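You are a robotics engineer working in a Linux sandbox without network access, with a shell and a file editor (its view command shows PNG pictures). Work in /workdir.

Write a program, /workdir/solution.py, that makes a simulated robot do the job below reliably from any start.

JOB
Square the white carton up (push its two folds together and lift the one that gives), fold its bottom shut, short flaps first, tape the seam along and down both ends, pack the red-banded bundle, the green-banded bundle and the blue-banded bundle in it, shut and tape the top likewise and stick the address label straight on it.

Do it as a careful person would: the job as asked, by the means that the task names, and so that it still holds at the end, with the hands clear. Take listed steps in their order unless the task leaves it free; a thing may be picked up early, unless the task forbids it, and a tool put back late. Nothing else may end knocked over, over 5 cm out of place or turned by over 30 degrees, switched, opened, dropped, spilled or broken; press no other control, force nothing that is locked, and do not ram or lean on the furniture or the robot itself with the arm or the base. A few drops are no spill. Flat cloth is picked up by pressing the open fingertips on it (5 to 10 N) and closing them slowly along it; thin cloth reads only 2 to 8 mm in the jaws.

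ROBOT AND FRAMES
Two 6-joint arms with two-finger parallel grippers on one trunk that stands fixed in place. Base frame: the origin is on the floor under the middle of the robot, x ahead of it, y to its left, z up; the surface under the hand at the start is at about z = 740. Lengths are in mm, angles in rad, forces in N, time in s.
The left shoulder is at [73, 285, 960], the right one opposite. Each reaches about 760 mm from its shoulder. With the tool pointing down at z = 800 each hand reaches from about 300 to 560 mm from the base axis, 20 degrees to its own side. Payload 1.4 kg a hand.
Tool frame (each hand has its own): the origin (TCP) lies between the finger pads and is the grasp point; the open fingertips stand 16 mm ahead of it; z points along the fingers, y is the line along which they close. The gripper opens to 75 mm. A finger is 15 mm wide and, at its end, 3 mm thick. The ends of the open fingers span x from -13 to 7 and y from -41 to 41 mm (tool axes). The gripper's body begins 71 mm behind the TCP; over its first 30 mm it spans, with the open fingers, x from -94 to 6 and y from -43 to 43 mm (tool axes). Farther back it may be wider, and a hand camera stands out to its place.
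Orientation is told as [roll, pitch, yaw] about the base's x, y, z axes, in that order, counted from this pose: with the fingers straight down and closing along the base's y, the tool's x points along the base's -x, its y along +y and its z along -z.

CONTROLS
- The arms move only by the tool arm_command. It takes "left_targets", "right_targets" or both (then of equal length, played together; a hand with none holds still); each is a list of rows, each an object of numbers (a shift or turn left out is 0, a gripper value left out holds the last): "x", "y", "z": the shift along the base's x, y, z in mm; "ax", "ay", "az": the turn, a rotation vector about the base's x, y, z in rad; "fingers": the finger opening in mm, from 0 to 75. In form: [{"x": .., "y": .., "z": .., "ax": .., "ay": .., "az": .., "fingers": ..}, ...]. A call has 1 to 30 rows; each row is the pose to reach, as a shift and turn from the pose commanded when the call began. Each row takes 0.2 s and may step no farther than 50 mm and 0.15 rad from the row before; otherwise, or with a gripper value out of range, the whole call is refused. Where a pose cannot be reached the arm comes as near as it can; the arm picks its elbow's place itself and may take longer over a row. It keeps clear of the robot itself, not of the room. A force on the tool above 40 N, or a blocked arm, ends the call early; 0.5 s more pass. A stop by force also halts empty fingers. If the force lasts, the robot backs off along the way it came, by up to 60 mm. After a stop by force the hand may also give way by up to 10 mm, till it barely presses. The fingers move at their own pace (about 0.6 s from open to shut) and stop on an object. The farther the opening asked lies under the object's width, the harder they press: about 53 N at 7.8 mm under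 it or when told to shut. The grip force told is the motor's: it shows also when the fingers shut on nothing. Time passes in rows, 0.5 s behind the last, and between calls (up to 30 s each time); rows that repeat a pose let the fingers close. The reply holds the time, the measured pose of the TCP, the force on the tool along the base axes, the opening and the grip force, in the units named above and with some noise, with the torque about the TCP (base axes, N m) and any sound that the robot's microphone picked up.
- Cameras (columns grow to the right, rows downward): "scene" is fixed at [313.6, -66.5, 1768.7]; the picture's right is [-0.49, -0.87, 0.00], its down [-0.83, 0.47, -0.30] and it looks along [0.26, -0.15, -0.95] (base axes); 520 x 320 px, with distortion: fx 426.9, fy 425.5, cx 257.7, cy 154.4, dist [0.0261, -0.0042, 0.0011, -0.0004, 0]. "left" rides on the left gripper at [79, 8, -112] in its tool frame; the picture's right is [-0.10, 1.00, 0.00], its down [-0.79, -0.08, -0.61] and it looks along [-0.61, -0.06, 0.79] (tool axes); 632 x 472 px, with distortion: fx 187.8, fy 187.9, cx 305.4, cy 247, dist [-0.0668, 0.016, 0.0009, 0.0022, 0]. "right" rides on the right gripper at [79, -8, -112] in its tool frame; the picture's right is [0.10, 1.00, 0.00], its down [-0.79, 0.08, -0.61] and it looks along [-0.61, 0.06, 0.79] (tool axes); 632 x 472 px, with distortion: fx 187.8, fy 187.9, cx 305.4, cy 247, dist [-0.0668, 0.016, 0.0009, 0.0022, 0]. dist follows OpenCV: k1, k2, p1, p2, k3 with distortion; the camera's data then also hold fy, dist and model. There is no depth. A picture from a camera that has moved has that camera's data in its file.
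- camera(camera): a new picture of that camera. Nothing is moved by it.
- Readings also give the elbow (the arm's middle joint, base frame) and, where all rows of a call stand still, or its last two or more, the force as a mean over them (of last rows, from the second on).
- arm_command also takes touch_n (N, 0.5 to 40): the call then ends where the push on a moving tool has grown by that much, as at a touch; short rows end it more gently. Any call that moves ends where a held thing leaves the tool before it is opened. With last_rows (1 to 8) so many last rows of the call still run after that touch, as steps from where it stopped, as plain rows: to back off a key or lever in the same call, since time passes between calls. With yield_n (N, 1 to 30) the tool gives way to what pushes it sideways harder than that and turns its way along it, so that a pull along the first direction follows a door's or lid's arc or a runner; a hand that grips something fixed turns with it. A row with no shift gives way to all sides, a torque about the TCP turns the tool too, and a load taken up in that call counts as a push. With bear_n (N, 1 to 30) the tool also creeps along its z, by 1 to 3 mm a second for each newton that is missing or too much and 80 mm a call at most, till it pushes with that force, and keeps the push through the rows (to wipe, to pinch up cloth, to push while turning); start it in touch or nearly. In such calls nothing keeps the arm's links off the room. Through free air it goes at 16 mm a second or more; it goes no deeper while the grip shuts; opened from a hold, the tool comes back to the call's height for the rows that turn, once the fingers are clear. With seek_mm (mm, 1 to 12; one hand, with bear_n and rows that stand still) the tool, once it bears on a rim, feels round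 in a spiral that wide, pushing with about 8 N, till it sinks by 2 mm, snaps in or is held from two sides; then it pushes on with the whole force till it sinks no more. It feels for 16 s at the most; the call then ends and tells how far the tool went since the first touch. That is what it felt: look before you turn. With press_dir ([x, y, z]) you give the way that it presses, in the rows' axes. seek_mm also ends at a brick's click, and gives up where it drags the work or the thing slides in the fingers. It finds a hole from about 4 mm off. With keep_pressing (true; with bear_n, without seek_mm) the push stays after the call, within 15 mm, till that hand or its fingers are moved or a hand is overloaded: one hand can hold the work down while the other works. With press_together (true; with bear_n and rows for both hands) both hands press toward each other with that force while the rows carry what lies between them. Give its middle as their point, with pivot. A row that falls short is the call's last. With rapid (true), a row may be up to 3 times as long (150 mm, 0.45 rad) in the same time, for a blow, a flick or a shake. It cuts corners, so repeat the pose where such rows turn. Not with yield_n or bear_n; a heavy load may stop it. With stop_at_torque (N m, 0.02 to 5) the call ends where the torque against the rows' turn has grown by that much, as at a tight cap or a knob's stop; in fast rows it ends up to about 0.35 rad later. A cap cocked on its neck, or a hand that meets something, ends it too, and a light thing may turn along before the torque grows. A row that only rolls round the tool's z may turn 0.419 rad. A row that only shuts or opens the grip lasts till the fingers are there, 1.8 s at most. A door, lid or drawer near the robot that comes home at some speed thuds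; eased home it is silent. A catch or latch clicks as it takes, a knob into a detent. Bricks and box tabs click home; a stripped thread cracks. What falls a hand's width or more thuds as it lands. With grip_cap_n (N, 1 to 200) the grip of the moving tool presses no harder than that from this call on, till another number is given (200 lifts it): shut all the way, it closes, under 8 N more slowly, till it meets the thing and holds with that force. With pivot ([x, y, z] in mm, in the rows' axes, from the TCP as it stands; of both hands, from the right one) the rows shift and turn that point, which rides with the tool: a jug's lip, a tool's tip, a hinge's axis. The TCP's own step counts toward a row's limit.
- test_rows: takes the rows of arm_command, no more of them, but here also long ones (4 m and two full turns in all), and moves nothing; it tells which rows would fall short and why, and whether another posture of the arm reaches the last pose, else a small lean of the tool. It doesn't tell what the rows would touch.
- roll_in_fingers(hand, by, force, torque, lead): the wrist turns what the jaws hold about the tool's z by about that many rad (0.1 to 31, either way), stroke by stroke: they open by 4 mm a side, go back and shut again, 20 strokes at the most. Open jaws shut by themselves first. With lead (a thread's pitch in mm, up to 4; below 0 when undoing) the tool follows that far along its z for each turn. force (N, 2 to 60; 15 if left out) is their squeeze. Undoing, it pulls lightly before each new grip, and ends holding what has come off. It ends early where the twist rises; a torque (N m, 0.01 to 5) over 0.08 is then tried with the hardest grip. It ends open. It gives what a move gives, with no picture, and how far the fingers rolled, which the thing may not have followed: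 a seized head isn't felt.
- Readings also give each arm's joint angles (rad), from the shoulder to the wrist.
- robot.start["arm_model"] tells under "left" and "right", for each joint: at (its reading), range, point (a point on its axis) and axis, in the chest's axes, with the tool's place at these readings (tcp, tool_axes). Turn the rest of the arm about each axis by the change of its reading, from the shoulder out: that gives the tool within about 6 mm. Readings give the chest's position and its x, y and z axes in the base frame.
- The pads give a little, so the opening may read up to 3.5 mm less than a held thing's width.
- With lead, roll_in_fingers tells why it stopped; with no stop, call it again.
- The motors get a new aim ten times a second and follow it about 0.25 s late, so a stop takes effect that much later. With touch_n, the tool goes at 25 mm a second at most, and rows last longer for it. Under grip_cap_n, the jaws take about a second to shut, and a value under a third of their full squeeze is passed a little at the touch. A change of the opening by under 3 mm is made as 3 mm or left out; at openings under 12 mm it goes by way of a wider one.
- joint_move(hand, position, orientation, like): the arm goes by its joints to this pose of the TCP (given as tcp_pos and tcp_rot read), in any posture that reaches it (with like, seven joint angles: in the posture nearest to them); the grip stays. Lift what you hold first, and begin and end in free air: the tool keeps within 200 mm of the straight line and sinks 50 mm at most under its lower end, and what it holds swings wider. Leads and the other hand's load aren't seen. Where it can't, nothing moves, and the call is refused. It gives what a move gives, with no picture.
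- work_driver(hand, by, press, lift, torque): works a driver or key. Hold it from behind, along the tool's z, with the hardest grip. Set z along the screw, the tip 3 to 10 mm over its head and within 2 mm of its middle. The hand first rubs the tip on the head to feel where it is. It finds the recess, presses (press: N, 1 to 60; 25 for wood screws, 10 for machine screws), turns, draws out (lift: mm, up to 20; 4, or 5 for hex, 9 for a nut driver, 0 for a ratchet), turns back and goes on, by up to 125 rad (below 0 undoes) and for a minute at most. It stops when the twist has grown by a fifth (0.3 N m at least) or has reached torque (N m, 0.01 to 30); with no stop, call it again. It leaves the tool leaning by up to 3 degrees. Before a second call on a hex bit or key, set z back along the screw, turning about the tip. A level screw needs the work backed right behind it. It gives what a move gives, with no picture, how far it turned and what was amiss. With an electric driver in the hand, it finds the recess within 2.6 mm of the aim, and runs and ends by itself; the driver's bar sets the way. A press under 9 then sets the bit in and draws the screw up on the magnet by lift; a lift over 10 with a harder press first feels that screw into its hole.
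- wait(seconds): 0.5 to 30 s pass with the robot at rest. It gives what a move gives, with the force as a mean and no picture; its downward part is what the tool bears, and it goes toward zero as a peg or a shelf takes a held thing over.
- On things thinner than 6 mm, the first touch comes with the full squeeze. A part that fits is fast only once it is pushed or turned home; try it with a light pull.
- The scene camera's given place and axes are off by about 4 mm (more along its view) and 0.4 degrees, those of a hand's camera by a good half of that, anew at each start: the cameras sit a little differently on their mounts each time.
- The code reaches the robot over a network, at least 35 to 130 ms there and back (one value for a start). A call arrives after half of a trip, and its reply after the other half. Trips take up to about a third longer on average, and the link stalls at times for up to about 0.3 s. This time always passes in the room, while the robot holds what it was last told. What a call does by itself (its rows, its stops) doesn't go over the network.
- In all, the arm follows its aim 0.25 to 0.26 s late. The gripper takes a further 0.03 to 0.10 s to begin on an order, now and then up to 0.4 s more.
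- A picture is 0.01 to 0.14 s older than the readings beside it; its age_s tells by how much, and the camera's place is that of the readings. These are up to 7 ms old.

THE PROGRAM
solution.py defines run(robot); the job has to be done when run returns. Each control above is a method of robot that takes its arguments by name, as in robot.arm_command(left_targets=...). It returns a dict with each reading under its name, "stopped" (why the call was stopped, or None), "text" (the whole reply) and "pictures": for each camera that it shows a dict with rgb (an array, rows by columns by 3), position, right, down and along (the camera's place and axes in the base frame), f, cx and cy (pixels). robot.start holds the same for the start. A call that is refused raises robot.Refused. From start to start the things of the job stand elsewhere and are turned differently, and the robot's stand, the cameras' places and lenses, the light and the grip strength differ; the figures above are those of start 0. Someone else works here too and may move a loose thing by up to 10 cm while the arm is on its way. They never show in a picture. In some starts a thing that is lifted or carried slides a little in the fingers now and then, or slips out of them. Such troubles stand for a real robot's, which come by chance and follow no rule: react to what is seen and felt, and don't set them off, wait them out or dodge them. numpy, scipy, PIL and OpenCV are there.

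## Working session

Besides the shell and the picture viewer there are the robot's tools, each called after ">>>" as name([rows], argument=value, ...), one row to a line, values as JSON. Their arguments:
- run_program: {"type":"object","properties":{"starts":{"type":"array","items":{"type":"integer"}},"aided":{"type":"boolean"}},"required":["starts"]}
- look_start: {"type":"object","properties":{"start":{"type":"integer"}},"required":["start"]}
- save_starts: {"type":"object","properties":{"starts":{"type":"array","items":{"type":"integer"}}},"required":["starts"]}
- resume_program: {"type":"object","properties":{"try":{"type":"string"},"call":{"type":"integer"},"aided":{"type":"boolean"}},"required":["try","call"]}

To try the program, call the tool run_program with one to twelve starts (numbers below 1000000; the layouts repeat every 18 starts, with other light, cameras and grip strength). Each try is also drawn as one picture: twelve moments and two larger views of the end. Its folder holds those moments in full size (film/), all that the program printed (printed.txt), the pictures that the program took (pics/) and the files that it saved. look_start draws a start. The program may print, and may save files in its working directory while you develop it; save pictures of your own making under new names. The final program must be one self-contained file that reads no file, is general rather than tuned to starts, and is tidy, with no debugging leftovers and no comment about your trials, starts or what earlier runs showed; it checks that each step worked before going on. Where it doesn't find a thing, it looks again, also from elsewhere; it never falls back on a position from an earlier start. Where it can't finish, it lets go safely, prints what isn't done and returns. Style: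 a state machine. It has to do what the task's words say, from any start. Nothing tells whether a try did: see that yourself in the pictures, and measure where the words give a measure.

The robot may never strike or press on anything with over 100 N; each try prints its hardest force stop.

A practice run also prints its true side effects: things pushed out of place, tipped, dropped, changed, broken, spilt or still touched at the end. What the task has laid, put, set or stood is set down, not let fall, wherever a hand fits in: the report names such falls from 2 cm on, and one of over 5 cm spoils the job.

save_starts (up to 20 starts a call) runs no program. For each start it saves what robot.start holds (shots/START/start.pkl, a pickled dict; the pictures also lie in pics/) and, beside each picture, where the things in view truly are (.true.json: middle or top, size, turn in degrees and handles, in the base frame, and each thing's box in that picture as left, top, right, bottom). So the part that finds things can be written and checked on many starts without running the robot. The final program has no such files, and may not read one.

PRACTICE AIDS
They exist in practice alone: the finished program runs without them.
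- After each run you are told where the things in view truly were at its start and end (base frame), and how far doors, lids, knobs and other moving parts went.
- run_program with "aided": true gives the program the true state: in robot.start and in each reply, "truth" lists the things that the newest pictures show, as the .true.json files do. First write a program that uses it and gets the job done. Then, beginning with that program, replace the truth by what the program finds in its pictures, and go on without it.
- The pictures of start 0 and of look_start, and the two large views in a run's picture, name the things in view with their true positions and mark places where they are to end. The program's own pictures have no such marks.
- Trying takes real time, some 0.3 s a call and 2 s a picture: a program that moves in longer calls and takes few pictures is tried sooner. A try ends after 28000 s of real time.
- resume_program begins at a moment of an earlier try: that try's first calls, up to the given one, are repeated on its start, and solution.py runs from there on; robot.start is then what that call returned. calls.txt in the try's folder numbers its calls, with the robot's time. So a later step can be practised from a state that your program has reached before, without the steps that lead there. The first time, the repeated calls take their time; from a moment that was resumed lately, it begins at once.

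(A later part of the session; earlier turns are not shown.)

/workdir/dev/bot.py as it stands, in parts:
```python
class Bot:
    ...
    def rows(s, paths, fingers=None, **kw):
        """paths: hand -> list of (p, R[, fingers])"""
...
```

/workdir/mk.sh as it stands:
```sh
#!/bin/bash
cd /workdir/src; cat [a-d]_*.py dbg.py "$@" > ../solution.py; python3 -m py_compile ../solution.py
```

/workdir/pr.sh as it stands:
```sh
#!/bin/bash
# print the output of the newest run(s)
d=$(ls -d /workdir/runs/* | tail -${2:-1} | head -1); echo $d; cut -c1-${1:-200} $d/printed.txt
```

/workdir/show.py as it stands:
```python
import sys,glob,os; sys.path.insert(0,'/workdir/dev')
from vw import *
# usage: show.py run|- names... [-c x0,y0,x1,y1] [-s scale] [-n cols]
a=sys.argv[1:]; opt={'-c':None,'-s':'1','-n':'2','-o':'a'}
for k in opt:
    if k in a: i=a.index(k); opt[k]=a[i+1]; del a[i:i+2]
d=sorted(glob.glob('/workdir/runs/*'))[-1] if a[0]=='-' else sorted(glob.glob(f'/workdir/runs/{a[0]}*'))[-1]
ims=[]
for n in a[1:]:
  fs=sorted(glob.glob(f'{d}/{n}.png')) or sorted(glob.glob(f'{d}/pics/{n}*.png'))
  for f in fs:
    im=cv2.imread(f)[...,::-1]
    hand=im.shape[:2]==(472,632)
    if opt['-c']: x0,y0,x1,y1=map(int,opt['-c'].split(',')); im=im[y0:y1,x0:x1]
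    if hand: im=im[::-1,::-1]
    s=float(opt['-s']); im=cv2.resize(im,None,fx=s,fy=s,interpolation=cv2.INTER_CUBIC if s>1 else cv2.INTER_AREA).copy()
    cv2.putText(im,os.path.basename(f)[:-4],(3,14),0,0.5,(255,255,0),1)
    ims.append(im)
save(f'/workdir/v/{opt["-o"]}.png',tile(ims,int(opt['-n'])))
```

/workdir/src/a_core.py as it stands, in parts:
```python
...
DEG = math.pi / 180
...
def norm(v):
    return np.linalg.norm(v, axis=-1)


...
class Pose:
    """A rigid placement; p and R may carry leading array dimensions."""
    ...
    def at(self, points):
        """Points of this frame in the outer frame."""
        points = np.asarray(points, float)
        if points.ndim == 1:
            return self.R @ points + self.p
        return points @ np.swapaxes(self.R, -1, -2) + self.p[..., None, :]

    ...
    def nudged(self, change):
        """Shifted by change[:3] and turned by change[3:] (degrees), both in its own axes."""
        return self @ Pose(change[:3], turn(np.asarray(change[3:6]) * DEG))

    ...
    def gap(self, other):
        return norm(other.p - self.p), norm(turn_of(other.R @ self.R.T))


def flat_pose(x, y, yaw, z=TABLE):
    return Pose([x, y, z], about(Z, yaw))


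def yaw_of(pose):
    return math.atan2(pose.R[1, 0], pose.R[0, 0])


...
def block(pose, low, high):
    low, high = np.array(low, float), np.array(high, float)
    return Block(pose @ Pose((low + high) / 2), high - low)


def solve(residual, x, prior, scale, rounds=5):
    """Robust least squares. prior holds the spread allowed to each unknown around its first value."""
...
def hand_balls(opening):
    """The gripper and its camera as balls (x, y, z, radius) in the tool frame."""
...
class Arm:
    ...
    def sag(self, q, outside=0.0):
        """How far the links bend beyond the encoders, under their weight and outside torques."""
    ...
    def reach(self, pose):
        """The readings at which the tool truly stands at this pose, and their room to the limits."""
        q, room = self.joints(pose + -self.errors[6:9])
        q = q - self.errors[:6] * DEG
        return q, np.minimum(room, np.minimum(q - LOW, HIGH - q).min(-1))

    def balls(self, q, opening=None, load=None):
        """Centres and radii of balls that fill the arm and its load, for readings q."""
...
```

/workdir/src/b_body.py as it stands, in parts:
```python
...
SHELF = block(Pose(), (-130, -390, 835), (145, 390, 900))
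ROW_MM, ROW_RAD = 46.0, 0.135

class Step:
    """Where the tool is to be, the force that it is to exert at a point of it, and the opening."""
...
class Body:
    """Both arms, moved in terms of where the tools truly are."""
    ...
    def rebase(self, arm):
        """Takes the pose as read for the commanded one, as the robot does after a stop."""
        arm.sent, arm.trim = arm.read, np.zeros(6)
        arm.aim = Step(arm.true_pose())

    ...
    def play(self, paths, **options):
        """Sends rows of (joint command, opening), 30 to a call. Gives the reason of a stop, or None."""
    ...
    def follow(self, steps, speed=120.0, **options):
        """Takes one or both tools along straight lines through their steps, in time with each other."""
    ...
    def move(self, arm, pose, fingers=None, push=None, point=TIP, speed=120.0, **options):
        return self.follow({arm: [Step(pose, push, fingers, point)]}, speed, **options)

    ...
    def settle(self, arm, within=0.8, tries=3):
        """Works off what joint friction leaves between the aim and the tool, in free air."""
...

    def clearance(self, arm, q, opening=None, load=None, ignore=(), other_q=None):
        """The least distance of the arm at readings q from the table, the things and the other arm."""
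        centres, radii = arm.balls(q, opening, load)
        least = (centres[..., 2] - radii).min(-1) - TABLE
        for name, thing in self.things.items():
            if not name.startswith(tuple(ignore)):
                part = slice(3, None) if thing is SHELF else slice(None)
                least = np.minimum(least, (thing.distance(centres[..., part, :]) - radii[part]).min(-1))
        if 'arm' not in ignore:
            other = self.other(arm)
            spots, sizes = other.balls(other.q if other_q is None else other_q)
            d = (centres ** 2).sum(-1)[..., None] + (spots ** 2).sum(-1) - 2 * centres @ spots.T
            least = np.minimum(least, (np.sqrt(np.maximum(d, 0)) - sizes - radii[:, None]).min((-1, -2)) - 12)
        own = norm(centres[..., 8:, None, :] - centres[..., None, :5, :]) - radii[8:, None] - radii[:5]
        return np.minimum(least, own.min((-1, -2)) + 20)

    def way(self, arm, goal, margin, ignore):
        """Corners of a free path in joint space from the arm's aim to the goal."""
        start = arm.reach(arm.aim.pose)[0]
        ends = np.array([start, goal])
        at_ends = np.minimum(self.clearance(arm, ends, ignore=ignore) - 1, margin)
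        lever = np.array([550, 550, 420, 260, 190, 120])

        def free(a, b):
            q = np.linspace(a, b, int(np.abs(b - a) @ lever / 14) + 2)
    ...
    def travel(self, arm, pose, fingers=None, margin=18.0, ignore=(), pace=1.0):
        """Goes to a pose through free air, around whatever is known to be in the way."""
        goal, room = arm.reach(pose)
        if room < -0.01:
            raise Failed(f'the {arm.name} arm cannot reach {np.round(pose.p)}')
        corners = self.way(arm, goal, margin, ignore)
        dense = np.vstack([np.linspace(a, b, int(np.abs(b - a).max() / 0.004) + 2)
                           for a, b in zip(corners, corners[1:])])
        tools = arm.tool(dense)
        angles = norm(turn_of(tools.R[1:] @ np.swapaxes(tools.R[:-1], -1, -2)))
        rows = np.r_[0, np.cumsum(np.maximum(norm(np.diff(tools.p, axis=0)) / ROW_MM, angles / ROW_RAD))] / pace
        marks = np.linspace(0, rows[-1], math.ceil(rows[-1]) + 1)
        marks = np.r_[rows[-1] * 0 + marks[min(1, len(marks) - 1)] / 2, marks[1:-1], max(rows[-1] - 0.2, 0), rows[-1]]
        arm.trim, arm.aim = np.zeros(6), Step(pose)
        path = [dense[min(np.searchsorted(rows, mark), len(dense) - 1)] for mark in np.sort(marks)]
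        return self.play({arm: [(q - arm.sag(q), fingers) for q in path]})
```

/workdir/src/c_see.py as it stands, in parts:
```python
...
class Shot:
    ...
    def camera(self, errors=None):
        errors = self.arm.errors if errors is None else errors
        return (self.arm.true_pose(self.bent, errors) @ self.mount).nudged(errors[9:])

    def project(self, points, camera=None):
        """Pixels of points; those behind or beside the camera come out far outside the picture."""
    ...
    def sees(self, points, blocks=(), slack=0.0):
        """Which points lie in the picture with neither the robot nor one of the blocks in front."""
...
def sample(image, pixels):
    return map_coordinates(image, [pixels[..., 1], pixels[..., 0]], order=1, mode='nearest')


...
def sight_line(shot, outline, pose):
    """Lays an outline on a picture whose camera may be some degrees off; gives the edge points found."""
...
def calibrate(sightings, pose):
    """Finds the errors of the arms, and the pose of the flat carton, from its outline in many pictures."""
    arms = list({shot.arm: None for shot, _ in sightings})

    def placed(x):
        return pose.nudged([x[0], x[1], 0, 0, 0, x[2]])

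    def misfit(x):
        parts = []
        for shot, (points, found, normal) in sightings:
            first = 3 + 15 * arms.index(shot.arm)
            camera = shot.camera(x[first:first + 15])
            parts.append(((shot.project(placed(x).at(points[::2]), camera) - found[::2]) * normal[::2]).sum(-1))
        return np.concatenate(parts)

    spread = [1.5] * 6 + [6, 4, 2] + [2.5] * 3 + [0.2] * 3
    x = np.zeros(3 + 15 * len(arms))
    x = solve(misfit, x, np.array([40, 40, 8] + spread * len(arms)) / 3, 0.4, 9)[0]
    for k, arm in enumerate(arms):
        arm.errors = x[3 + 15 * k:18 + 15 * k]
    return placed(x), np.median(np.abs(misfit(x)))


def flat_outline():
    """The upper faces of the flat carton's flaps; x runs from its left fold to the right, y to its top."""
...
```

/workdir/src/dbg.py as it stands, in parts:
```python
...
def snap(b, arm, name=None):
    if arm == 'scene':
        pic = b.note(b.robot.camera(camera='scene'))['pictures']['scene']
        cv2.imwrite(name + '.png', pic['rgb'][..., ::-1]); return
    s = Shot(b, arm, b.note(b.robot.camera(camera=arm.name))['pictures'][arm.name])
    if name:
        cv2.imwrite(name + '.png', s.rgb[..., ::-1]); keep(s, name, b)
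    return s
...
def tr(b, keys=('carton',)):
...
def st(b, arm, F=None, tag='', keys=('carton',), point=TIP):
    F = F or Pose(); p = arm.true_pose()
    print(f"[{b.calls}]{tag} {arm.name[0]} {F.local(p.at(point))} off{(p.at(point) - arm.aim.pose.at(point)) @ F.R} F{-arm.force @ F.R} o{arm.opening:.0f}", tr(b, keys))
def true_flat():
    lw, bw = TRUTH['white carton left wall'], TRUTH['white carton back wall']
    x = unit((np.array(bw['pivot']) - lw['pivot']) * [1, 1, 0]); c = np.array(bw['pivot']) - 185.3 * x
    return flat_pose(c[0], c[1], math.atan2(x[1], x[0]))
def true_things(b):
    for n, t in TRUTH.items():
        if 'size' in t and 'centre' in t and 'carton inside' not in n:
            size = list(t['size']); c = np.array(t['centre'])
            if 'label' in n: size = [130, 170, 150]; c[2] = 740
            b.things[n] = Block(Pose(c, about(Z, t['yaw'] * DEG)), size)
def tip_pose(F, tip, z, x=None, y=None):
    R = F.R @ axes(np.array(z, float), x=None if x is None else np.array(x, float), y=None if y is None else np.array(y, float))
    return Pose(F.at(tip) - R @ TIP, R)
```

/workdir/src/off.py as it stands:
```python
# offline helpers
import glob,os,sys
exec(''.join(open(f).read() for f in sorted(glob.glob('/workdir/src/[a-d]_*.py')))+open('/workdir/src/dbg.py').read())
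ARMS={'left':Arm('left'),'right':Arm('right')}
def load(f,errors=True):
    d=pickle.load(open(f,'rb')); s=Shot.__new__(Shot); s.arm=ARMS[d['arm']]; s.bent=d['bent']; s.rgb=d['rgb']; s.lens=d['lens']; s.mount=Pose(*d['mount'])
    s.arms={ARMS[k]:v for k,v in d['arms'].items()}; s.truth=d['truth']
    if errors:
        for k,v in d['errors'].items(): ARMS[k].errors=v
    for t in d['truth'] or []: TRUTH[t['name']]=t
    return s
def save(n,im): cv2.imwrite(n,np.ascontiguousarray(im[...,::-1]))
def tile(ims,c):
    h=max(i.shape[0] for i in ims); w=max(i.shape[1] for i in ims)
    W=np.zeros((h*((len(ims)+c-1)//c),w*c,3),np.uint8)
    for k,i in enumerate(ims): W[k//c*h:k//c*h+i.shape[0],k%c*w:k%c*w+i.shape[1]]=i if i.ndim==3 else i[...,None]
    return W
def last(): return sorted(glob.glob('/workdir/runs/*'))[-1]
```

View /workdir/v/a.png

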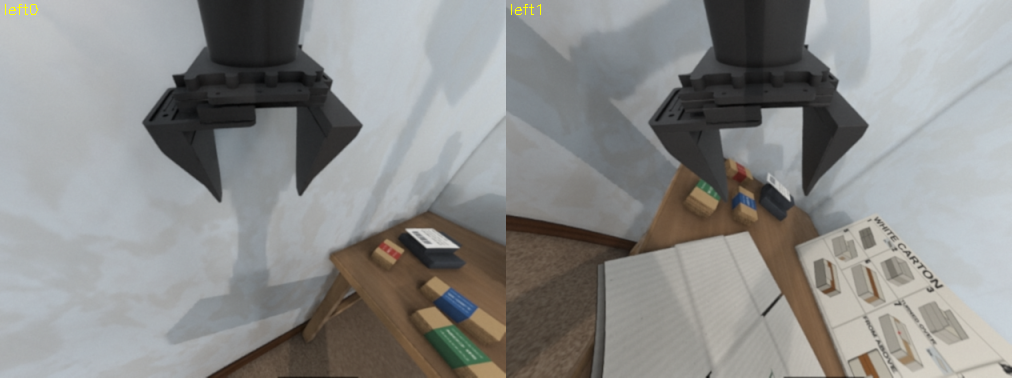

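```bash
cd /workdir; cat > an/t2.py <<'E'
exec(open('/workdir/src/off.py').read())
np.set_printoptions(precision=2)
def get(d,h):
    S=[]
    for f in sorted(glob.glob(f'{d}/{h}[0-9].pkl')):
        s=load(f); s.arm.errors=np.zeros(15); S.append(s)
    C=true_flat(); return [(s,m) for s in S for m in [sight_line(s,flat_outline(),C)] if m],C
d=sys.argv[1]
R,C=get(d,'right'); L,C=get(d,'left')
def rep(S):
    C2,res=calibrate(S,C); print('res %.2f'%res,C2.p-C.p,(yaw_of(C2)-yaw_of(C))/DEG)
    for a in {s.arm for s,_ in S}: print('  ',a.name,a.errors)
    print('  ',np.array([np.median(np.abs(((s.project(C2.at(m[0]))-m[1])*m[2]).sum(-1))) for s,m in S]))
    return C2
rep(R); rep(L); C2=rep(R+L)
for s,(P,F,N) in R+L:
    cam=s.camera(); x,sd=solve(lambda x:((s.project(C2.at(P),cam.nudged(x))-F)*N).sum(-1),np.zeros(6),[.3]*3+[1]*3,.4,6); print(s.arm.name,x,np.degrees(s.bent-s.arms[s.arm][0]))
E
python3 an/t2.py runs/012_start1
```

```text
res 0.29 [ 1.15 -1.02  0.  ] -0.2555037148269686
   right [ 0.01 -0.77  0.1  -0.82  0.99  2.83 -0.01  0.01 -0.72 -2.74  0.14 -2.34 -0.19 -0.19 -0.04]
   [0.28 0.28 0.19 0.26 0.3  0.4  0.16 0.15 0.43 0.38]
res 0.78 [-10.91   8.3    0.  ] 0.42869743342249317
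   left [-0.04 -1.27  2.26  0.11 -0.2  -3.77  0.26 -0.08  4.78 -1.   -0.04 -2.48 -0.12  0.05  0.14]
   [ 0.71  0.24  1.03  0.59 10.82  0.96  0.58  0.55  1.01]
res 0.42 [-2.4   8.31  0.  ] 0.9950389848747737
   right [ 1.26 -0.76  0.1  -0.83  0.99  2.83 -2.94  2.31 -0.71 -2.75  0.15 -2.36 -0.19 -0.19 -0.04]
   left [-0.59 -1.18  2.09  0.17 -0.23 -3.74  3.02 -2.39  4.85 -0.97 -0.12 -2.45 -0.12  0.05  0.14]
   [ 0.28  0.28  0.19  0.26  0.31  0.4   0.16  0.15  0.44  0.38  0.58  0.25  0.91  0.65 10.83  0.97  0.59  0.54  1.  ]
right [ 0.11 -0.09 -0.25 -0.04  0.11 -0.04] [ 0.    0.37  0.14  0.12 -0.14  0.  ]
right [-0.29 -0.55 -0.1  -0.05  0.2  -0.28] [ 0.    0.61  0.11 -0.28  0.21 -0.01]
right [ 0.15 -0.12 -0.46 -0.04 -0.04 -0.02] [0.   0.23 0.14 0.34 0.18 0.01]
right [ 0.26  0.99 -0.6   0.12 -0.07  0.08] [-0.02  0.1   0.14  0.18 -0.22 -0.02]
right [ 0.26  0.33 -0.18  0.17 -0.17  0.17] [ 0.    0.62  0.1  -0.31 -0.24 -0.01]
right [-0.68 -0.24 -1.02 -0.17 -0.02  0.04] [ 0.    0.08  0.15  0.32  0.22 -0.  ]
right [-0.36  0.07  0.02 -0.02  0.07  0.1 ] [ 0.    0.89  0.13 -0.14 -0.16  0.  ]
right [-0.65 -1.05 -0.9  -0.16  0.03  0.03] [ 0.    0.31  0.12 -0.19 -0.22  0.  ]
right [-0.02  0.1   0.95  0.19  0.07 -0.18] [ 0.    0.24  0.11  0.27  0.16 -0.  ]
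right [ 1.09  0.93 -0.26  0.01 -0.12 -0.12] [ 0.    0.24  0.11 -0.33  0.22  0.01]
left [ 0.11 -0.42 -0.22 -0.55  0.24 -0.09] [-0.03  0.61  0.15  0.4  -0.12 -0.12]
left [ 0.31 -0.32  0.22  0.04 -0.17  0.09] [-0.    0.82  0.09  0.51 -0.03 -0.07]
left [-0.47 -0.29  0.36  0.21 -0.    0.05] [-0.06  0.92  0.19  0.38 -0.27 -0.11]
left [-0.08  0.72  1.64  0.44 -0.26  0.22] [-0.09  0.87  0.01  0.49  0.1  -0.22]
left [ 0.49 -0.57  0.29  2.31 -2.15 -0.03] [-1.54 -1.79  1.57  0.4  -1.61  0.43]
left [ 0.01  1.41  0.51  0.55 -0.88  1.28] [-0.86  2.01  0.01  0.57  0.25 -1.23]
left [ 0.67 -0.02  0.68 -0.17 -0.08  0.63] [-1.51  1.59  0.41 -0.62 -1.05 -0.43]
left [-0.69 -0.48 -0.17  0.2  -0.53  0.74] [-0.86  1.91  0.15 -0.61 -0.36 -0.13]
left [ 0.23 -0.46 -0.08 -0.54  0.9  -0.66] [-0.79  2.05 -0.27 -0.2   0.68 -0.59]
```

```bash
cd /workdir; cat dev/maps.py; ls v | tr '\n' ' '
```

```text
import sys,glob,json; sys.path.insert(0,'/workdir/dev')
from vw import *
ims=[]
S=0.42
def px(p): return (int((-p[1]-250+600)*S),int((-p[0]+350+550)*S))
for s in range(18):
    st=pickle.load(open(f'/workdir/shots/{s}/start.pkl','rb'))
    im=rect(st['pictures']['right'],[350,-250,740],[0,-1,0],[-1,0,0],1200,1100,S).astype(float)
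    im2=rect(st['pictures']['scene'],[350,-250,740],[0,-1,0],[-1,0,0],1200,1100,S).astype(float)
    def wood(i): return (i[...,0]>i[...,2]*1.25)&(i[...,0]>60)
    m=(im2.max(2)<70)|(~wood(im2)&wood(im))
    im2[m]=im[m]
    im=im2.astype(np.uint8).copy()
    T={}
    for c in ['scene','right','left']:
        for t in json.load(open(f'/workdir/shots/{s}/pics/000_{c}.true.json'))['things']: T[t['name']]=t
    for n,t in T.items():
        if 'size' in t and 'centre' in t and n!='white carton':
            a=np.radians(t['yaw']); u=np.array([np.cos(a),np.sin(a)]); v=np.array([-u[1],u[0]])
            c=np.array(t['centre'][:2]); P=[px(c+u*i*t['size'][0]/2+v*j*t['size'][1]/2) for i,j in((1,1),(1,-1),(-1,-1),(-1,1))]
            cv2.polylines(im,[np.array(P)],True,(255,255,0),1)
    for k in range(-800,1000,100):
        im[::5,min(max(px([0,k])[0],0),im.shape[1]-1)]=(0,255,255); im[min(max(px([k,0])[1],0),im.shape[0]-1),::5]=(0,255,255)
    for y in (300,-300): cv2.circle(im,px([60,y]),6,(255,0,0),2)
    cv2.putText(im,str(s),(5,25),0,0.9,(255,255,255),2)
    ims.append(im)
save('/workdir/v/a.png',tile(ims[:9],3)); save('/workdir/v/b.png',tile(ims[9:],3))
a.png b.png c__start1.png c__start7.png c_start11.png c_start25.png scenes0.png scenes1.png 
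```

```bash
cd /workdir; sed -i 's/^S=0.42/S=0.27/; s/^save.*$/save("\/workdir\/v\/a.png",tile(ims,6))/' dev/maps.py; python3 dev/maps.py
```

```text
(no output)
```

View /workdir/v/a.png

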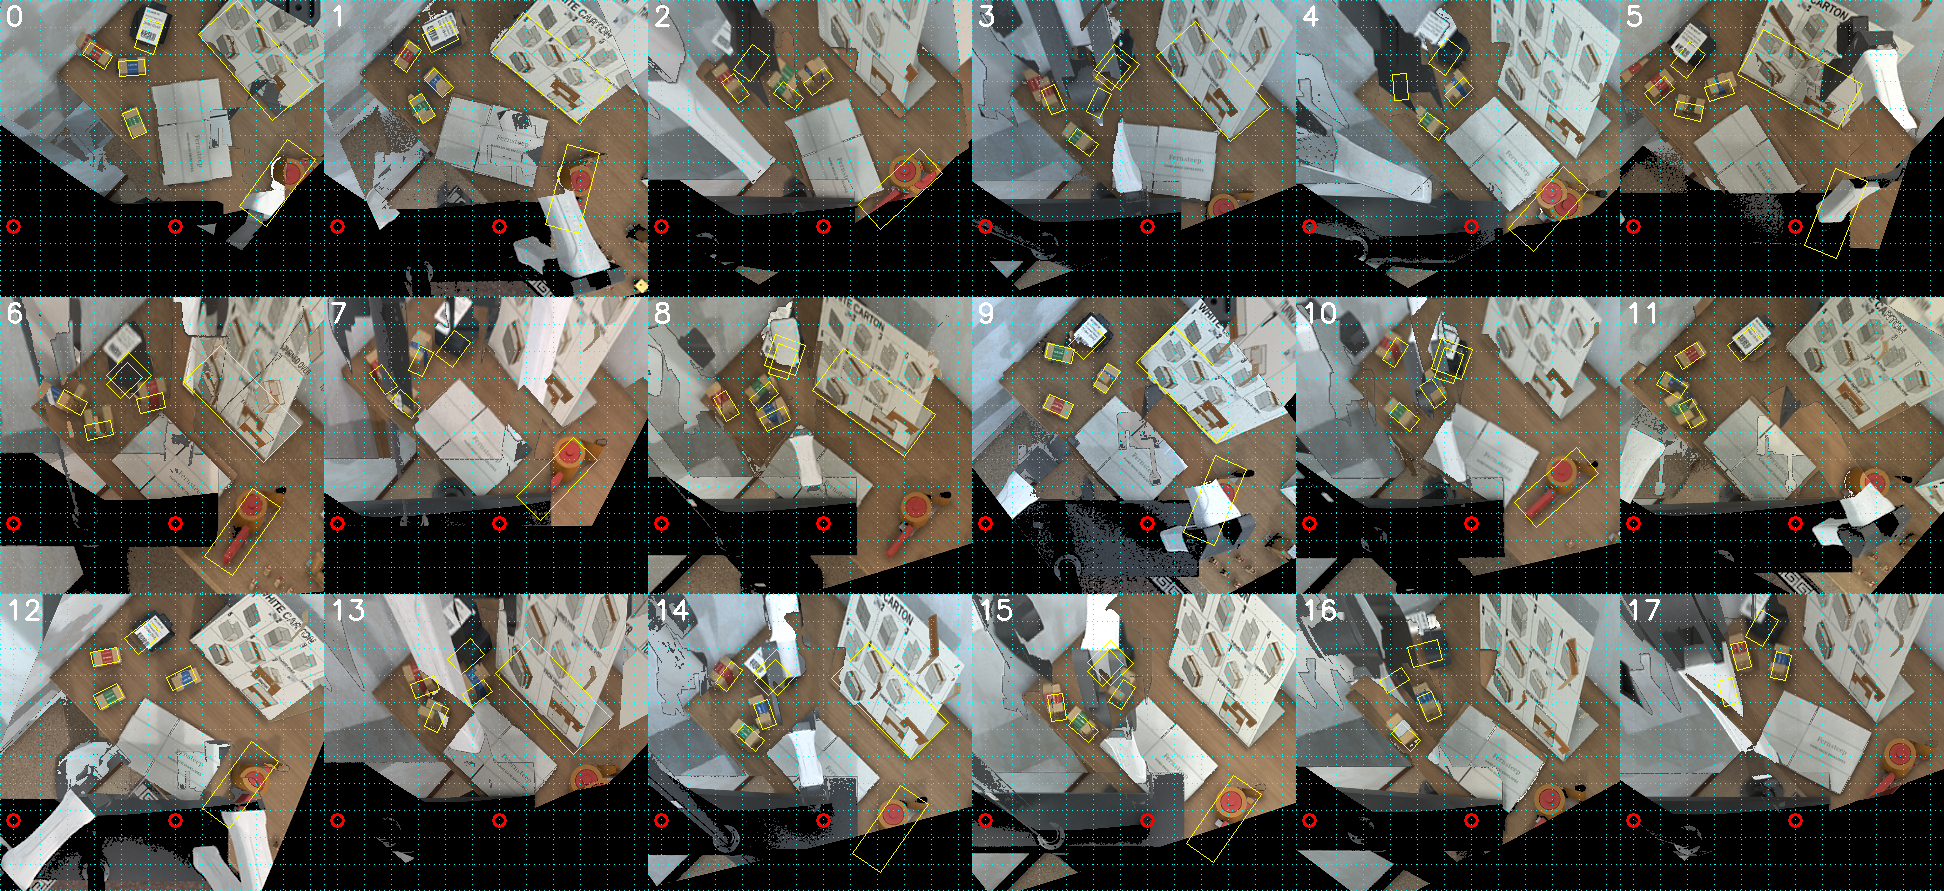

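```bash
cd /workdir; cat > an/t3.py <<'E'
exec(open('/workdir/src/off.py').read())
S=[load(f) for f in sorted(glob.glob('runs/012_start1/right[0-9].pkl'))]
ARMS['right'].errors=np.array([0.01,-0.77,0.1,-0.82,0.99,2.83,-0.01,0.01,-0.72,-2.74,0.14,-2.34,-0.19,-0.19,-0.04])
xs=np.arange(950,-150,-1.5); ys=np.arange(350,-900,-1.5)
P=np.stack([*np.meshgrid(xs,ys,indexing='ij'),np.full((len(xs),len(ys)),740.)],-1).reshape(-1,3)
best=np.zeros(len(P)); im=np.zeros((len(P),3),np.uint8)
for s in S:
    c=s.camera(); ok=np.concatenate([s.sees(p) for p in np.array_split(P,20)]); px=s.project(P); d=P-c.p
    sc=ok*(-d[:,2])/norm(d)**3; m=sc>best; best[m]=sc[m]
    im[m]=np.stack([sample(s.rgb[...,k],px[m]) for k in range(3)],-1)
im=im.reshape(len(xs),len(ys),3).copy()
for k in range(-900,1000,100):
    i=int((950-k)/1.5); j=int((350-k)/1.5)
    if 0<=i<len(xs): im[i,::5]=(0,255,255); cv2.putText(im,str(k),(2,i),0,.4,(255,255,0))
    if 0<=j<len(ys): im[::5,j]=(0,255,255); cv2.putText(im,str(k),(j,10),0,.4,(255,255,0))
save('v/a.png',im)
E
python3 an/t3.py
```

```text
(no output)
```

View /workdir/v/a.png

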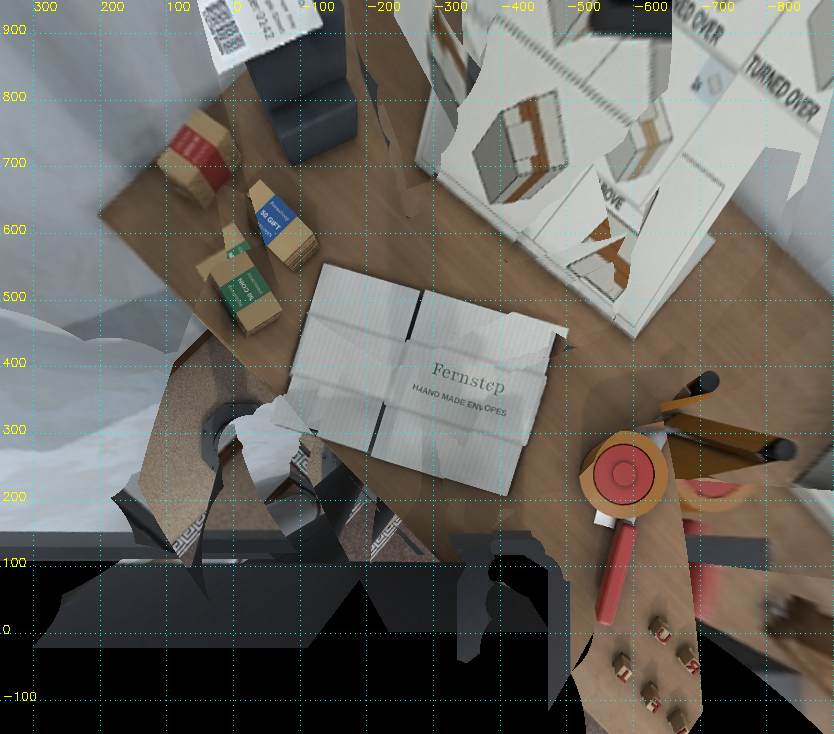

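```bash
cd /workdir; sed -i 's/s=load(f); s.arm.errors=np.zeros(15); S.append(s)/s=load(f); s.arm.errors=np.zeros(15); q=s.arms[s.arm][0]; s.bent=q+s.arm.sag(q); S.append(s)/; /^for s,(P,F,N)/,$d' an/t2.py; sed -i 's/np.array(\[40, 40, 8\] + spread \* len(arms)) \/ 3/np.array([40, 40, 8] + spread * len(arms)) \/ 1.5/' src/c_see.py; python3 an/t2.py runs/012_start1
```

```text
res 0.29 [ 1.18 -1.13  0.  ] -0.283590722960694
   right [-0.01 -0.78  0.09 -0.8   0.99  2.87  0.05  0.01 -0.88 -2.78  0.1  -2.47 -0.21 -0.18 -0.07]
   [0.28 0.28 0.19 0.25 0.3  0.4  0.16 0.14 0.47 0.39]
res 0.38 [-4.92  5.03  0.  ] 0.3955035695840424
   left [-0.09 -1.2   1.46  0.33  0.23 -4.13  0.08 -0.05 -1.8  -1.26  0.18  1.17  0.03 -0.01  0.1 ]
   [0.91 0.41 0.13 0.2  1.18 0.36 0.21 0.44 0.41]
res 0.32 [-1.03  5.03  0.  ] 0.6081465047242809
   right [ 0.88 -0.78  0.09 -0.8   0.99  2.87 -1.74  1.15 -0.88 -2.78  0.1  -2.47 -0.21 -0.18 -0.07]
   left [-0.31 -1.2   1.45  0.33  0.23 -4.14  1.8  -1.2  -1.83 -1.26  0.16  1.21  0.04 -0.01  0.1 ]
   [0.28 0.28 0.19 0.25 0.3  0.4  0.16 0.14 0.47 0.39 0.92 0.41 0.13 0.2  1.18 0.36 0.21 0.44 0.41]
```

```bash
cd /workdir; python3 - <<'E'
s=open('src/b_body.py').read()
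s=s.replace('''    def clearance(self, arm, q, opening=None, load=None, ignore=(), other_q=None):
        """The least distance of the arm at readings q from the table, the things and the other arm."""
        centres, radii = arm.balls(q, opening, load)
''','''    def clearance(self, arm, q, opening=None, load=None, ignore=(), other_q=None, touching=False):
        """The least distance of the arm at readings q from the table, the things and the other arm."""
        centres, radii = arm.balls(q, opening, load)
        if touching:
            radii[8:44] -= np.clip(22 + 0.3 * hand_balls(0)[:36, 2], 0, None)
''')
s=s.replace('''    def way(self''','''    def rate(self, arm, poses, **options):
        """Scores an array of poses by their room to the joint limits and to things; below 0 is unfit."""
        q, room = arm.reach(poses)
        score = np.minimum(room / 0.15, 1)
        fit = room > 0
        if fit.any():
            parts = np.array_split(q[fit], fit.sum() // 300 + 1)
            free = np.concatenate([self.clearance(arm, part, **options) for part in parts])
            score[fit] = np.minimum(score[fit], free / 20)
        return score

    def way(self''')
s=s.replace('''        return self.play({arm: [(q - arm.sag(q), fingers) for q in path]})''','''        stopped = self.play({arm: [(q - arm.sag(q), fingers) for q in path]})
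        mm, rad = arm.read.gap(arm.sent)
        if not stopped and (mm > 20 or rad > 0.08):
            print('SHORT', self.reply['text'][-600:])
            self.rebase(arm)
            return 'fell short'
        return stopped''')
s=s.replace("np.r_[rows[-1] * 0 + marks[min","np.r_[marks[min")
open('src/b_body.py','w').write(s)
E
python3 -c "
exec(open('/workdir/src/off.py').read()); print(hand_balls(0).shape, hand_balls(0)[17:24])"; cat >> src/dbg.py <<'E'
def start1(b):
    b.right.errors = np.array([0.88, -0.78, 0.09, -0.8, 0.99, 2.87, -1.74, 1.15, -0.88, -2.78, 0.1, -2.47, -0.21, -0.18, -0.07])
    b.left.errors = np.array([-0.31, -1.2, 1.45, 0.33, 0.23, -4.14, 1.8, -1.2, -1.83, -1.26, 0.16, 1.21, 0.04, -0.01, 0.1])
    for a in b.arms: b.rebase(a)
    T = flat_pose(627, 207, math.atan2(-0.702, -0.712))
    b.things['wall'] = block(T, (-200, -2000, -800), (0, 2000, 2000))
    true_things(b)
    return T
def look_flat(b, arm, C):
    s = snap(b, arm); m = sight_line(s, flat_outline(), C)
    if m is None: print('no sight'); return C
    x = solve(lambda x: ((s.project(C.nudged([x[0], x[1], 0, 0, 0, x[2]]).at(m[0])) - m[1]) * m[2]).sum(-1), np.zeros(3), [20, 20, 5], 0.5, 6)[0]
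    print('seen', x); return C.nudged([x[0], x[1], 0, 0, 0, x[2]])
def best(b, arm, poses, cost=0, **kw):
    P = Pose([p.p for p in poses], [p.R for p in poses]); r = b.rate(arm, P, touching=True, **kw); i = int((r - cost).argmax())
    print('best', arm.name, i, 'of', len(poses), 'rate %.2f' % r[i]); return poses[i]
E
cat > src/e8.py <<'E'
def run(robot):
    b = Body(robot); start1(b); C = true_flat() + [-1, 5, 0]; L, R = b.left, b.right
    del b.things['green-banded bundle']
    t = math.tan(11 * DEG); leans = np.arange(-0.6, 0.61, 0.1)
    PR = best(b, R, [tip_pose(C, (188.5, 0, 1.5), (-t, l, -1), y=sg * X) for sg in (1, -1) for l in leans], np.abs(np.r_[leans, leans]), opening=0)
    PL = best(b, L, [tip_pose(C, (-188.5, 0, 1.5), (t, l, -1), y=sg * X) for sg in (1, -1) for l in leans], np.abs(np.r_[leans, leans]), opening=0, ignore=('arm',))
    x, y = C.R[:, 0], C.R[:, 1]
    b.travel(R, PR + 12 * x + 60 * Z, 0); b.travel(L, PL + -8 * x + 70 * Z, 0)
    for a, P in ((R, PR + 10 * x), (L, PL + -6 * x)):
        b.move(a, P + 10 * Z); b.settle(a); st(b, a, C); snap(b, a, a.name + 'a')
        b.move(a, P + -8 * Z, speed=30); st(b, a, C, 'touch'); b.move(a, P, speed=30); st(b, a, C)
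    for F in (4, 15, 25, 33):
        b.follow({R: [Step(PR, -F * x)], L: [Step(PL, F * x)]}, 40); st(b, L, C, F, ()); st(b, R, C, F)
    for z in (6, 14, 28):
        if b.move(R, PR + z * Z, push=-33 * x, speed=30): break
        st(b, R, C, 'lift')
    snap(b, R, 'rb'); snap(b, L, 'lb')
    b.move(R, PR, push=-33 * x, speed=30)
    b.follow({R: [Step(PR + 5 * x)], L: [Step(PL + -5 * x)]}, 40); st(b, R, C)
    b.follow({R: [Step(PR + 5 * x + 60 * Z)], L: [Step(PL + -5 * x + 80 * Z)]}); snap(b, R, 'rc'); print(tr(b))
    r = robot.test_rows(left_targets=[dict(x=-20.0 * k, y=-10.0 * k, z=0.0) for k in range(1, 16)]); print(r)
E
./mk.sh e8.py
```

```text
(51, 4) [[ -5.  14. -58.  14.]
 [-77.  26. -86.  19.]
 [-44.  26. -86.  19.]
 [-11.  26. -86.  19.]
 [ -6.  -2.  14.   2.]
 [  4.  -2.  14.   2.]
 [-13.  -3.   5.   3.]]
```

```bash
cd /workdir; sed -i 's/radii\[8:44\] -= np.clip(22 + 0.3 \* hand_balls(0)\[:36, 2\], 0, None)/radii[8:8 + len(NEAR_TIP)] -= NEAR_TIP/; s/^ROW_MM, ROW_RAD = 46.0, 0.135/&\nNEAR_TIP = np.clip(20 + 0.3 * hand_balls(0)[:, 2], 0, None)     # room that the fingers need not keep at work/' src/b_body.py; ./mk.sh e8.py
```

```text
(no output)
```

>>> run_program(starts=[1], aided=true)

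```text
start 1: the program ran to its end; ended at 46 s after 31 calls; force stops 0; side effects: none; picture: runs/013_start1/film.png
truly, at the start (base frame, mm): red-banded bundle middle [689.0, 39.0, 757.0], turned 144.0 degrees; white carton inside top [359.0, -190.0, 818.0], turned -107.0 degrees; green-banded bundle middle [497.0, -15.0, 757.0], turned 33.0 degrees; blue-banded bundle middle [592.0, -75.0, 757.0], turned -135.0 degrees; address label middle [763.0, -82.0, 815.0], turned -155.0 degrees; white carton left bottom flap middle [331.0, -145.0, 748.0], turned to 0.0 degrees (shut 90.0, open 0.0); white carton front bottom flap middle [317.0, -177.0, 742.0], turned to 0.0 degrees (shut 90.0, open 0.0); white carton left wall middle [412.0, -169.0, 748.0], turned to 2.0 degrees (shut 90.0, open 0.0); white carton back bottom flap middle [274.0, -321.0, 751.0], turned to 0.0 degrees (shut 90.0, open 0.0); white carton back wall middle [359.0, -346.0, 751.0], turned to 178.0 degrees (shut 90.0, open 0.0); white carton left top flap middle [494.0, -193.0, 748.0], turned to 0.0 degrees (shut 90.0, open 0.0); white carton front top flap middle [487.0, -228.0, 742.0], turned to 0.0 degrees (shut 90.0, open 0.0); white carton back top flap middle [444.0, -372.0, 751.0], turned to 0.0 degrees (shut 90.0, open 0.0); red tape gun middle [199.0, -571.0, 769.0], turned -15.0 degrees; carton leaflet middle [647.0, -493.0, 873.0], turned -129.0 degrees
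truly, at the end (base frame, mm): red-banded bundle middle [700.0, 50.0, 757.0], turned 142.0 degrees; white carton inside top [433.0, -35.0, 818.0], turned -129.0 degrees; green-banded bundle middle [547.0, 78.0, 757.0], turned 51.0 degrees; blue-banded bundle middle [645.0, -4.0, 757.0], turned -128.0 degrees; address label middle [763.0, -82.0, 815.0], turned -155.0 degrees; white carton left wall middle [490.0, -35.0, 748.0], turned to 2.0 degrees (shut 90.0, open 0.0); white carton back wall middle [375.0, -180.0, 751.0], turned to 178.0 degrees (shut 90.0, open 0.0); white carton front bottom flap middle [399.0, -7.0, 742.0], turned to 0.0 degrees (shut 90.0, open 0.0); white carton front top flap middle [538.0, -118.0, 742.0], turned to 0.0 degrees (shut 90.0, open 0.0); white carton left bottom flap middle [424.0, 18.0, 748.0], turned to 0.1 degrees (shut 90.0, open 0.0); white carton left top flap middle [557.0, -88.0, 748.0], turned to 0.1 degrees (shut 90.0, open 0.0); white carton back bottom flap middle [306.0, -124.0, 751.0], turned to 0.2 degrees (shut 90.0, open 0.0); white carton back top flap middle [445.0, -235.0, 751.0], turned to 0.2 degrees (shut 90.0, open 0.0); white carton right wall middle [353.0, -207.0, 744.0], turned to 2.0 degrees (shut 90.0, open 0.0); red tape gun middle [199.0, -571.0, 769.0], turned -15.0 degrees; white carton right bottom flap middle [287.0, -154.0, 744.0], turned to -0.1 degrees (shut 90.0, open 0.0)
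truly, parts that move: white carton left bottom flap turns from 90 (shut) to 0 (open) degrees: 0 at the start, 0 to 0.1 on the way, 0.1 at the end; white carton front bottom flap turns from 90 (shut) to 0 (open) degrees: 0 at the start, 0 to 0.1 on the way, 0 at the end; white carton left wall turns from 90 (shut) to 0 (open) degrees: 2 at the start, 2 to 2.1 on the way, 2 at the end; white carton back bottom flap turns from 90 (shut) to 0 (open) degrees: 0 at the start, 0 to 0.2 on the way, 0.2 at the end; white carton back wall turns from 90 (shut) to 0 (open) degrees: 178 at the start, 177.9 to 178 on the way, 178 at the end; white carton left top flap turns from 90 (shut) to 0 (open) degrees: 0 at the start, 0 to 0.1 on the way, 0.1 at the end; white carton front top flap turns from 90 (shut) to 0 (open) degrees: 0 at the start, 0 to 0 on the way, 0 at the end; white carton back top flap turns from 90 (shut) to 0 (open) degrees: 0 at the start, 0 to 0.2 on the way, 0.2 at the end
: 'address label', 'centre': [763.0, -82.0, 815.0], 'size': [76.0, 114.0, 0.0], 'yaw': -155.0, 'tilt': 0, 'foot_top_z': [814.0, 816.0]}, {'name': 'white carton left wall', 'centre': [490.0, -35.0, 748.0], 'moves': 'turns', 'axis': [-0.78, 0.62, 0.0], 'pivot': [444.0, -94.0, 749.0], 'now': 2.0, 'shut_open': [90.0, 0.0]}, {'name': 'white carton back wall', 'centre': [375.0, -180.0, 751.0], 'moves': 'turns', 'axis': [-0.78, 0.62, 0.0], 'pivot': [307.0, -266.0, 749.0], 'now': 178.0, 'shut_open': [90.0, 0.0]}, {'name': 'white carton front bottom flap', 'centre': [399.0, -7.0, 742.0], 'handles': [[398.0, 39.0, 742.0]], 'moves': 'turns', 'axis': [0.62, 0.78, 0.0], 'pivot': [429.0, -31.0, 742.0], 'now': 0.0, 'shut_open': [90.0, 0.0]}, {'name': 'white carton front top flap', 'centre': [538.0, -118.0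, 742.0], 'handles': [[561.0, -136.0, 742.0]], 'moves': 'turns', 'axis': [-0.62, -0.78, 0.0], 'pivot': [508.0, -94.0, 742.0], 'now': 0.0, 'shut_open': [90.0, 0.0]}, {'name': 'white carton left bottom flap', 'centre': [424.0, 18.0, 748.0], 'handles': [[386.0, 18.0, 749.0]], 'moves': 'turns', 'axis': [-0.62, -0.78, 0.03], 'pivot': [454.0, -6.0, 748.0], 'now': 0.1, 'shut_open': [90.0, 0.0]}, {'name': 'white carton left top flap', 'centre': [557.0, -88.0, 748.0], 'handles': [[580.0, -106.0, 748.0]], 'moves': 'turns', 'axis': [0.62, 0.78, -0.03], 'pivot': [527.0, -64.0, 748.0], 'now': 0.1, 'shut_open': [90.0, 0.0]}, {'name': 'white carton back bottom flap', 'centre': [306.0, -124.0, 751.0], 'handles': [[260.0, -134.0, 751.0]], 'moves': 'turns', 'axis': [-0.62, -0.78, 0.0], 'pivot': [335.0, -148.0, 751.0], 'now': 0.2, 'shut_open': [90.0, 0.0]}, {'name': 'white carton back top flap', 'centre': [445.0, -235.0, 751.0], 'handles': [[468.0, -253.0, 751.0]], 'moves': 'turns', 'axis': [0.62, 0.78, 0.0], 'pivot': [415.0, -211.0, 751.0], 'now': 0.2, 'shut_open': [90.0, 0.0]}, {'name': 'white carton right wall', 'centre': [353.0, -207.0, 744.0], 'moves': 'turns', 'axis': [-0.78, 0.62, 0.0], 'pivot': [400.0, -148.0, 743.0], 'now': 2.0, 'shut_open': [90.0, 0.0]}, {'name': 'red tape gun', 'centre': [199.0, -571.0, 769.0], 'size': [307.0, 125.0, 58.0], 'yaw': -15.0, 'tilt': 0, 'foot_top_z': [740.0, 798.0], 'handles': [[104.0, -564.0, 769.0]]}, {'name': 'white carton right bottom flap', 'centre': [287.0, -154.0, 744.0], 'handles': [[278.0, -117.0, 743.0]], 'moves': 'turns', 'axis': [0.62, 0.78, -0.03], 'pivot': [317.0, -178.0, 744.0], 'now': -0.1, 'shut_open': [90.0, 0.0]}], 'pictures': {}}
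```

```bash
cd /workdir; ./pr.sh 170 | head -32; tail -1 runs/013_start1/printed.txt | cut -c1-1500;  python3 show.py - righta lefta rb lb -c 156,100,456,280 -s 2 -n 2
```

```text
/workdir/runs/013_start1
best right 19 of 26 rate 1.00
best left 21 of 26 rate 1.00
[6] r [199.4   0.7  11.3] off[ 0.9  0.7 -0.2] F[-0.9 -2.3  1.8] o0 BW=178@[328,-452,749] Bb=0 Bt=0 Fb=0 Ft=0 LW=2@[391,-241,749] Lb=0 Lt=0
[8]touch r [199.6   2.8  -0.2] off[1.1 2.8 6.3] F[ 0.3  0.2 -4.6] o0 BW=178@[328,-452,749] Bb=0 Bt=0 Fb=0 Ft=0 LW=2@[391,-241,749] Lb=0 Lt=0 RW=2@[371,-308,743] Rb=-0
[9] r [198.3   1.2   0.7] off[-0.2  1.2 -0.8] F[-0.3 -0.7  0.5] o0 BW=178@[328,-452,749] Bb=0 Bt=0 Fb=0 Ft=0 LW=2@[391,-241,749] Lb=0 Lt=0 RW=2@[371,-308,743] Rb=-0
[13] l [-194.1   -0.4    9.5] off[ 0.4 -0.4 -2. ] F[ 4.5  7.7 -0.5] o0 BW=178@[328,-452,749] Bb=0 Bt=0 Fb=0 Ft=0 LW=2@[391,-241,749] Lb=0 Lt=0 RW=2@[371,-308,743] Rb=-0
[15]touch l [-193.7    2.7    0.1] off[0.8 2.7 6.6] F[-1.3  0.5 -2.2] o0 BW=178@[328,-452,749] Bb=0 C:[402, -203, 742] yaw -107.0 tilt 0 Fb=0 Ft=0 LW=2@[391,-241,749] Lb=
[16] l [-193.9    1.3    0.6] off[ 0.6  1.3 -0.9] F[-0.2  0.3  0.7] o0 BW=178@[328,-452,749] Bb=0 C:[402, -203, 742] yaw -107.0 tilt 0 Fb=0 Ft=0 LW=2@[391,-241,749] Lb=0 
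[17]4 l [-183.9    0.6    6. ] off[4.6 0.6 4.5] F[ 0.2 -6.3  1.8] o0 
[17]4 r [184.7  -1.    0.7] off[-3.8 -1.  -0.8] F[-4.   0.8  2.3] o0 BW=178@[329,-452,748] Bb=0 Bt=0 C:[410, -205, 742] yaw -108.0 tilt 0 Fb=0 Ft=-0 LW=2@[398,-243,749] L
[18]15 l [-184.6    0.5    6.1] off[3.9 0.5 4.6] F[19.3  6.5  1.4] o0 
[18]15 r [184.4   0.8   0.7] off[-4.1  0.8 -0.8] F[-16.7  -2.1   1.1] o0 BW=178@[330,-452,749] Bb=0 Bt=0 C:[412, -205, 742] yaw -108.0 tilt 0 Fb=0 Ft=0 LW=2@[400,-243,750
STOP 19 stopped in row 10 (left hand): the arm was blocked (hand on something outside); the commanded pose is now the measured one
[19]25 l [-183.4  -10.3    3.4] off[0. 0. 0.] F[ 5.3  7.8 -1. ] o0 
[19]25 r [195.2   4.   -0.1] off[0. 0. 0.] F[-2.4  0.5 -1. ] o0 BW=178@[332,-454,749] Bb=0 Bt=0 C:[412, -207, 742] yaw -108.0 tilt 0 Fb=0 LW=2@[399,-245,749] Lb=0 Lt=0 RW
[20]33 l [ 43.1 -45.1 120.1] off[231.6 -45.1 118.6] F[-1.2 -1.8 -0.5] o0 
[20]33 r [ 19.3 -53.7  61.9] off[-169.2  -53.7   60.4] F[ 0.5  3.3 -1.1] o0 BW=178@[309,-264,800] Bb=0 Bt=0 C:[468, -64, 757] yaw -128.0 tilt 8 Fb=0 Ft=0 LW=2@[444,-94,77
[21]lift r [ 18.1 -54.7  66.1] off[-170.4  -54.7   58.6] F[-1.7 -0.3  0.9] o0 BW=178@[306,-268,749] Bb=0 Bt=0 C:[468, -65, 742] yaw -128.0 tilt 0 Fb=0 Ft=0 LW=2@[443,-96,
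[22]lift r [ 15.9 -52.5  74.5] off[-172.6  -52.5   59. ] F[-1.1  0.2  0.8] o0 BW=178@[306,-268,749] Bb=0 Bt=0 C:[468, -65, 742] yaw -128.0 tilt 0 Fb=0 Ft=0 LW=2@[443,-96,
[23]lift r [ 16.2 -51.7  87.2] off[-172.3  -51.7   57.7] F[-1.   0.2  1.4] o0 BW=178@[306,-268,749] Bb=0 Bt=0 C:[468, -65, 742] yaw -128.0 tilt 0 Fb=0 Ft=0 LW=2@[443,-96,
[28] r [172.7  -4.8   2.9] off[-20.8  -4.8   1.4] F[-0.7 -3.6  1.6] o0 BW=178@[307,-266,749] Bb=0 Bt=0 Fb=0 Ft=0 LW=2@[444,-94,749] Lb=0 Lt=0 RW=2@[400,-148,743] Rb=-0 Rt
BW=178@[307,-266,749] Bb=0 Bt=0 Fb=0 Ft=0 LW=2@[444,-94,749] Lb=0 Lt=0 RW=2@[400,-148,743] Rb=-0
{'stopped': None, 'text': "left hand would fall short: row 14, 15 (row 14: the arm would meet the robot's body; short by 12.0 mm and 0.0 rad; no clear posture reaches the
{'stopped': None, 'text': "left hand would fall short: row 14, 15 (row 14: the arm would meet the robot's body; short by 12.0 mm and 0.0 rad; no clear posture reaches the last pose from here)", 'left hand would fall short': "row 14, 15 (row 14: the arm would meet the robot's body; short by 12.0 mm and 0.0 rad; no clear posture reaches the last pose from here)", 'truth': [{'name': 'red-banded bundle', 'centre': [700.0, 50.0, 757.0], 'size': [98.0, 55.0, 34.0], 'yaw': 142.0, 'tilt': 0, 'foot_top_z': [740.0, 774.0]}, {'name': 'white carton inside', 'top': [433.0, -35.0, 818.0], 'size': [208.0, 138.0], 'yaw': -129.0}, {'name': 'green-banded bundle', 'centre': [547.0, 78.0, 757.0], 'size': [98.0, 55.0, 34.0], 'yaw': 51.0, 'tilt': 0, 'foot_top_z': [740.0, 774.0]}, {'name': 'blue-banded bundle', 'centre': [645.0, -4.0, 757.0], 'size': [98.0, 55.0, 34.0], 'yaw': -128.0, 'tilt': 0, 'foot_top_z': [740.0, 774.0]}, {'name': 'address label', 'centre': [763.0, -82.0, 815.0], 'size': [76.0, 114.0, 0.0], 'yaw': -155.0, 'tilt':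 0, 'foot_top_z': [814.0, 816.0]}, {'name': 'white carton left wall', 'centre': [490.0, -35.0, 748.0], 'moves': 'turns', 'axis': [-0.78, 0.62, 0.0], 'pivot': [444.0, -94.0, 749.0], 'now': 2.0, 'shut_open': [90.0, 0.0]}, {'name': 'white carton back wall', 'centre': [375.0, -180.0, 751.0], 'moves': 'turns', 'axis': [-0.78, 0.62, 0.0], 'pivot': [307.0, -266.0, 749.0], 'now': 178.0, 'shut_open': [90.0, 0.0]}, {'name': 'white carton front bottom flap', 'centre': [399.0, -7.0
```

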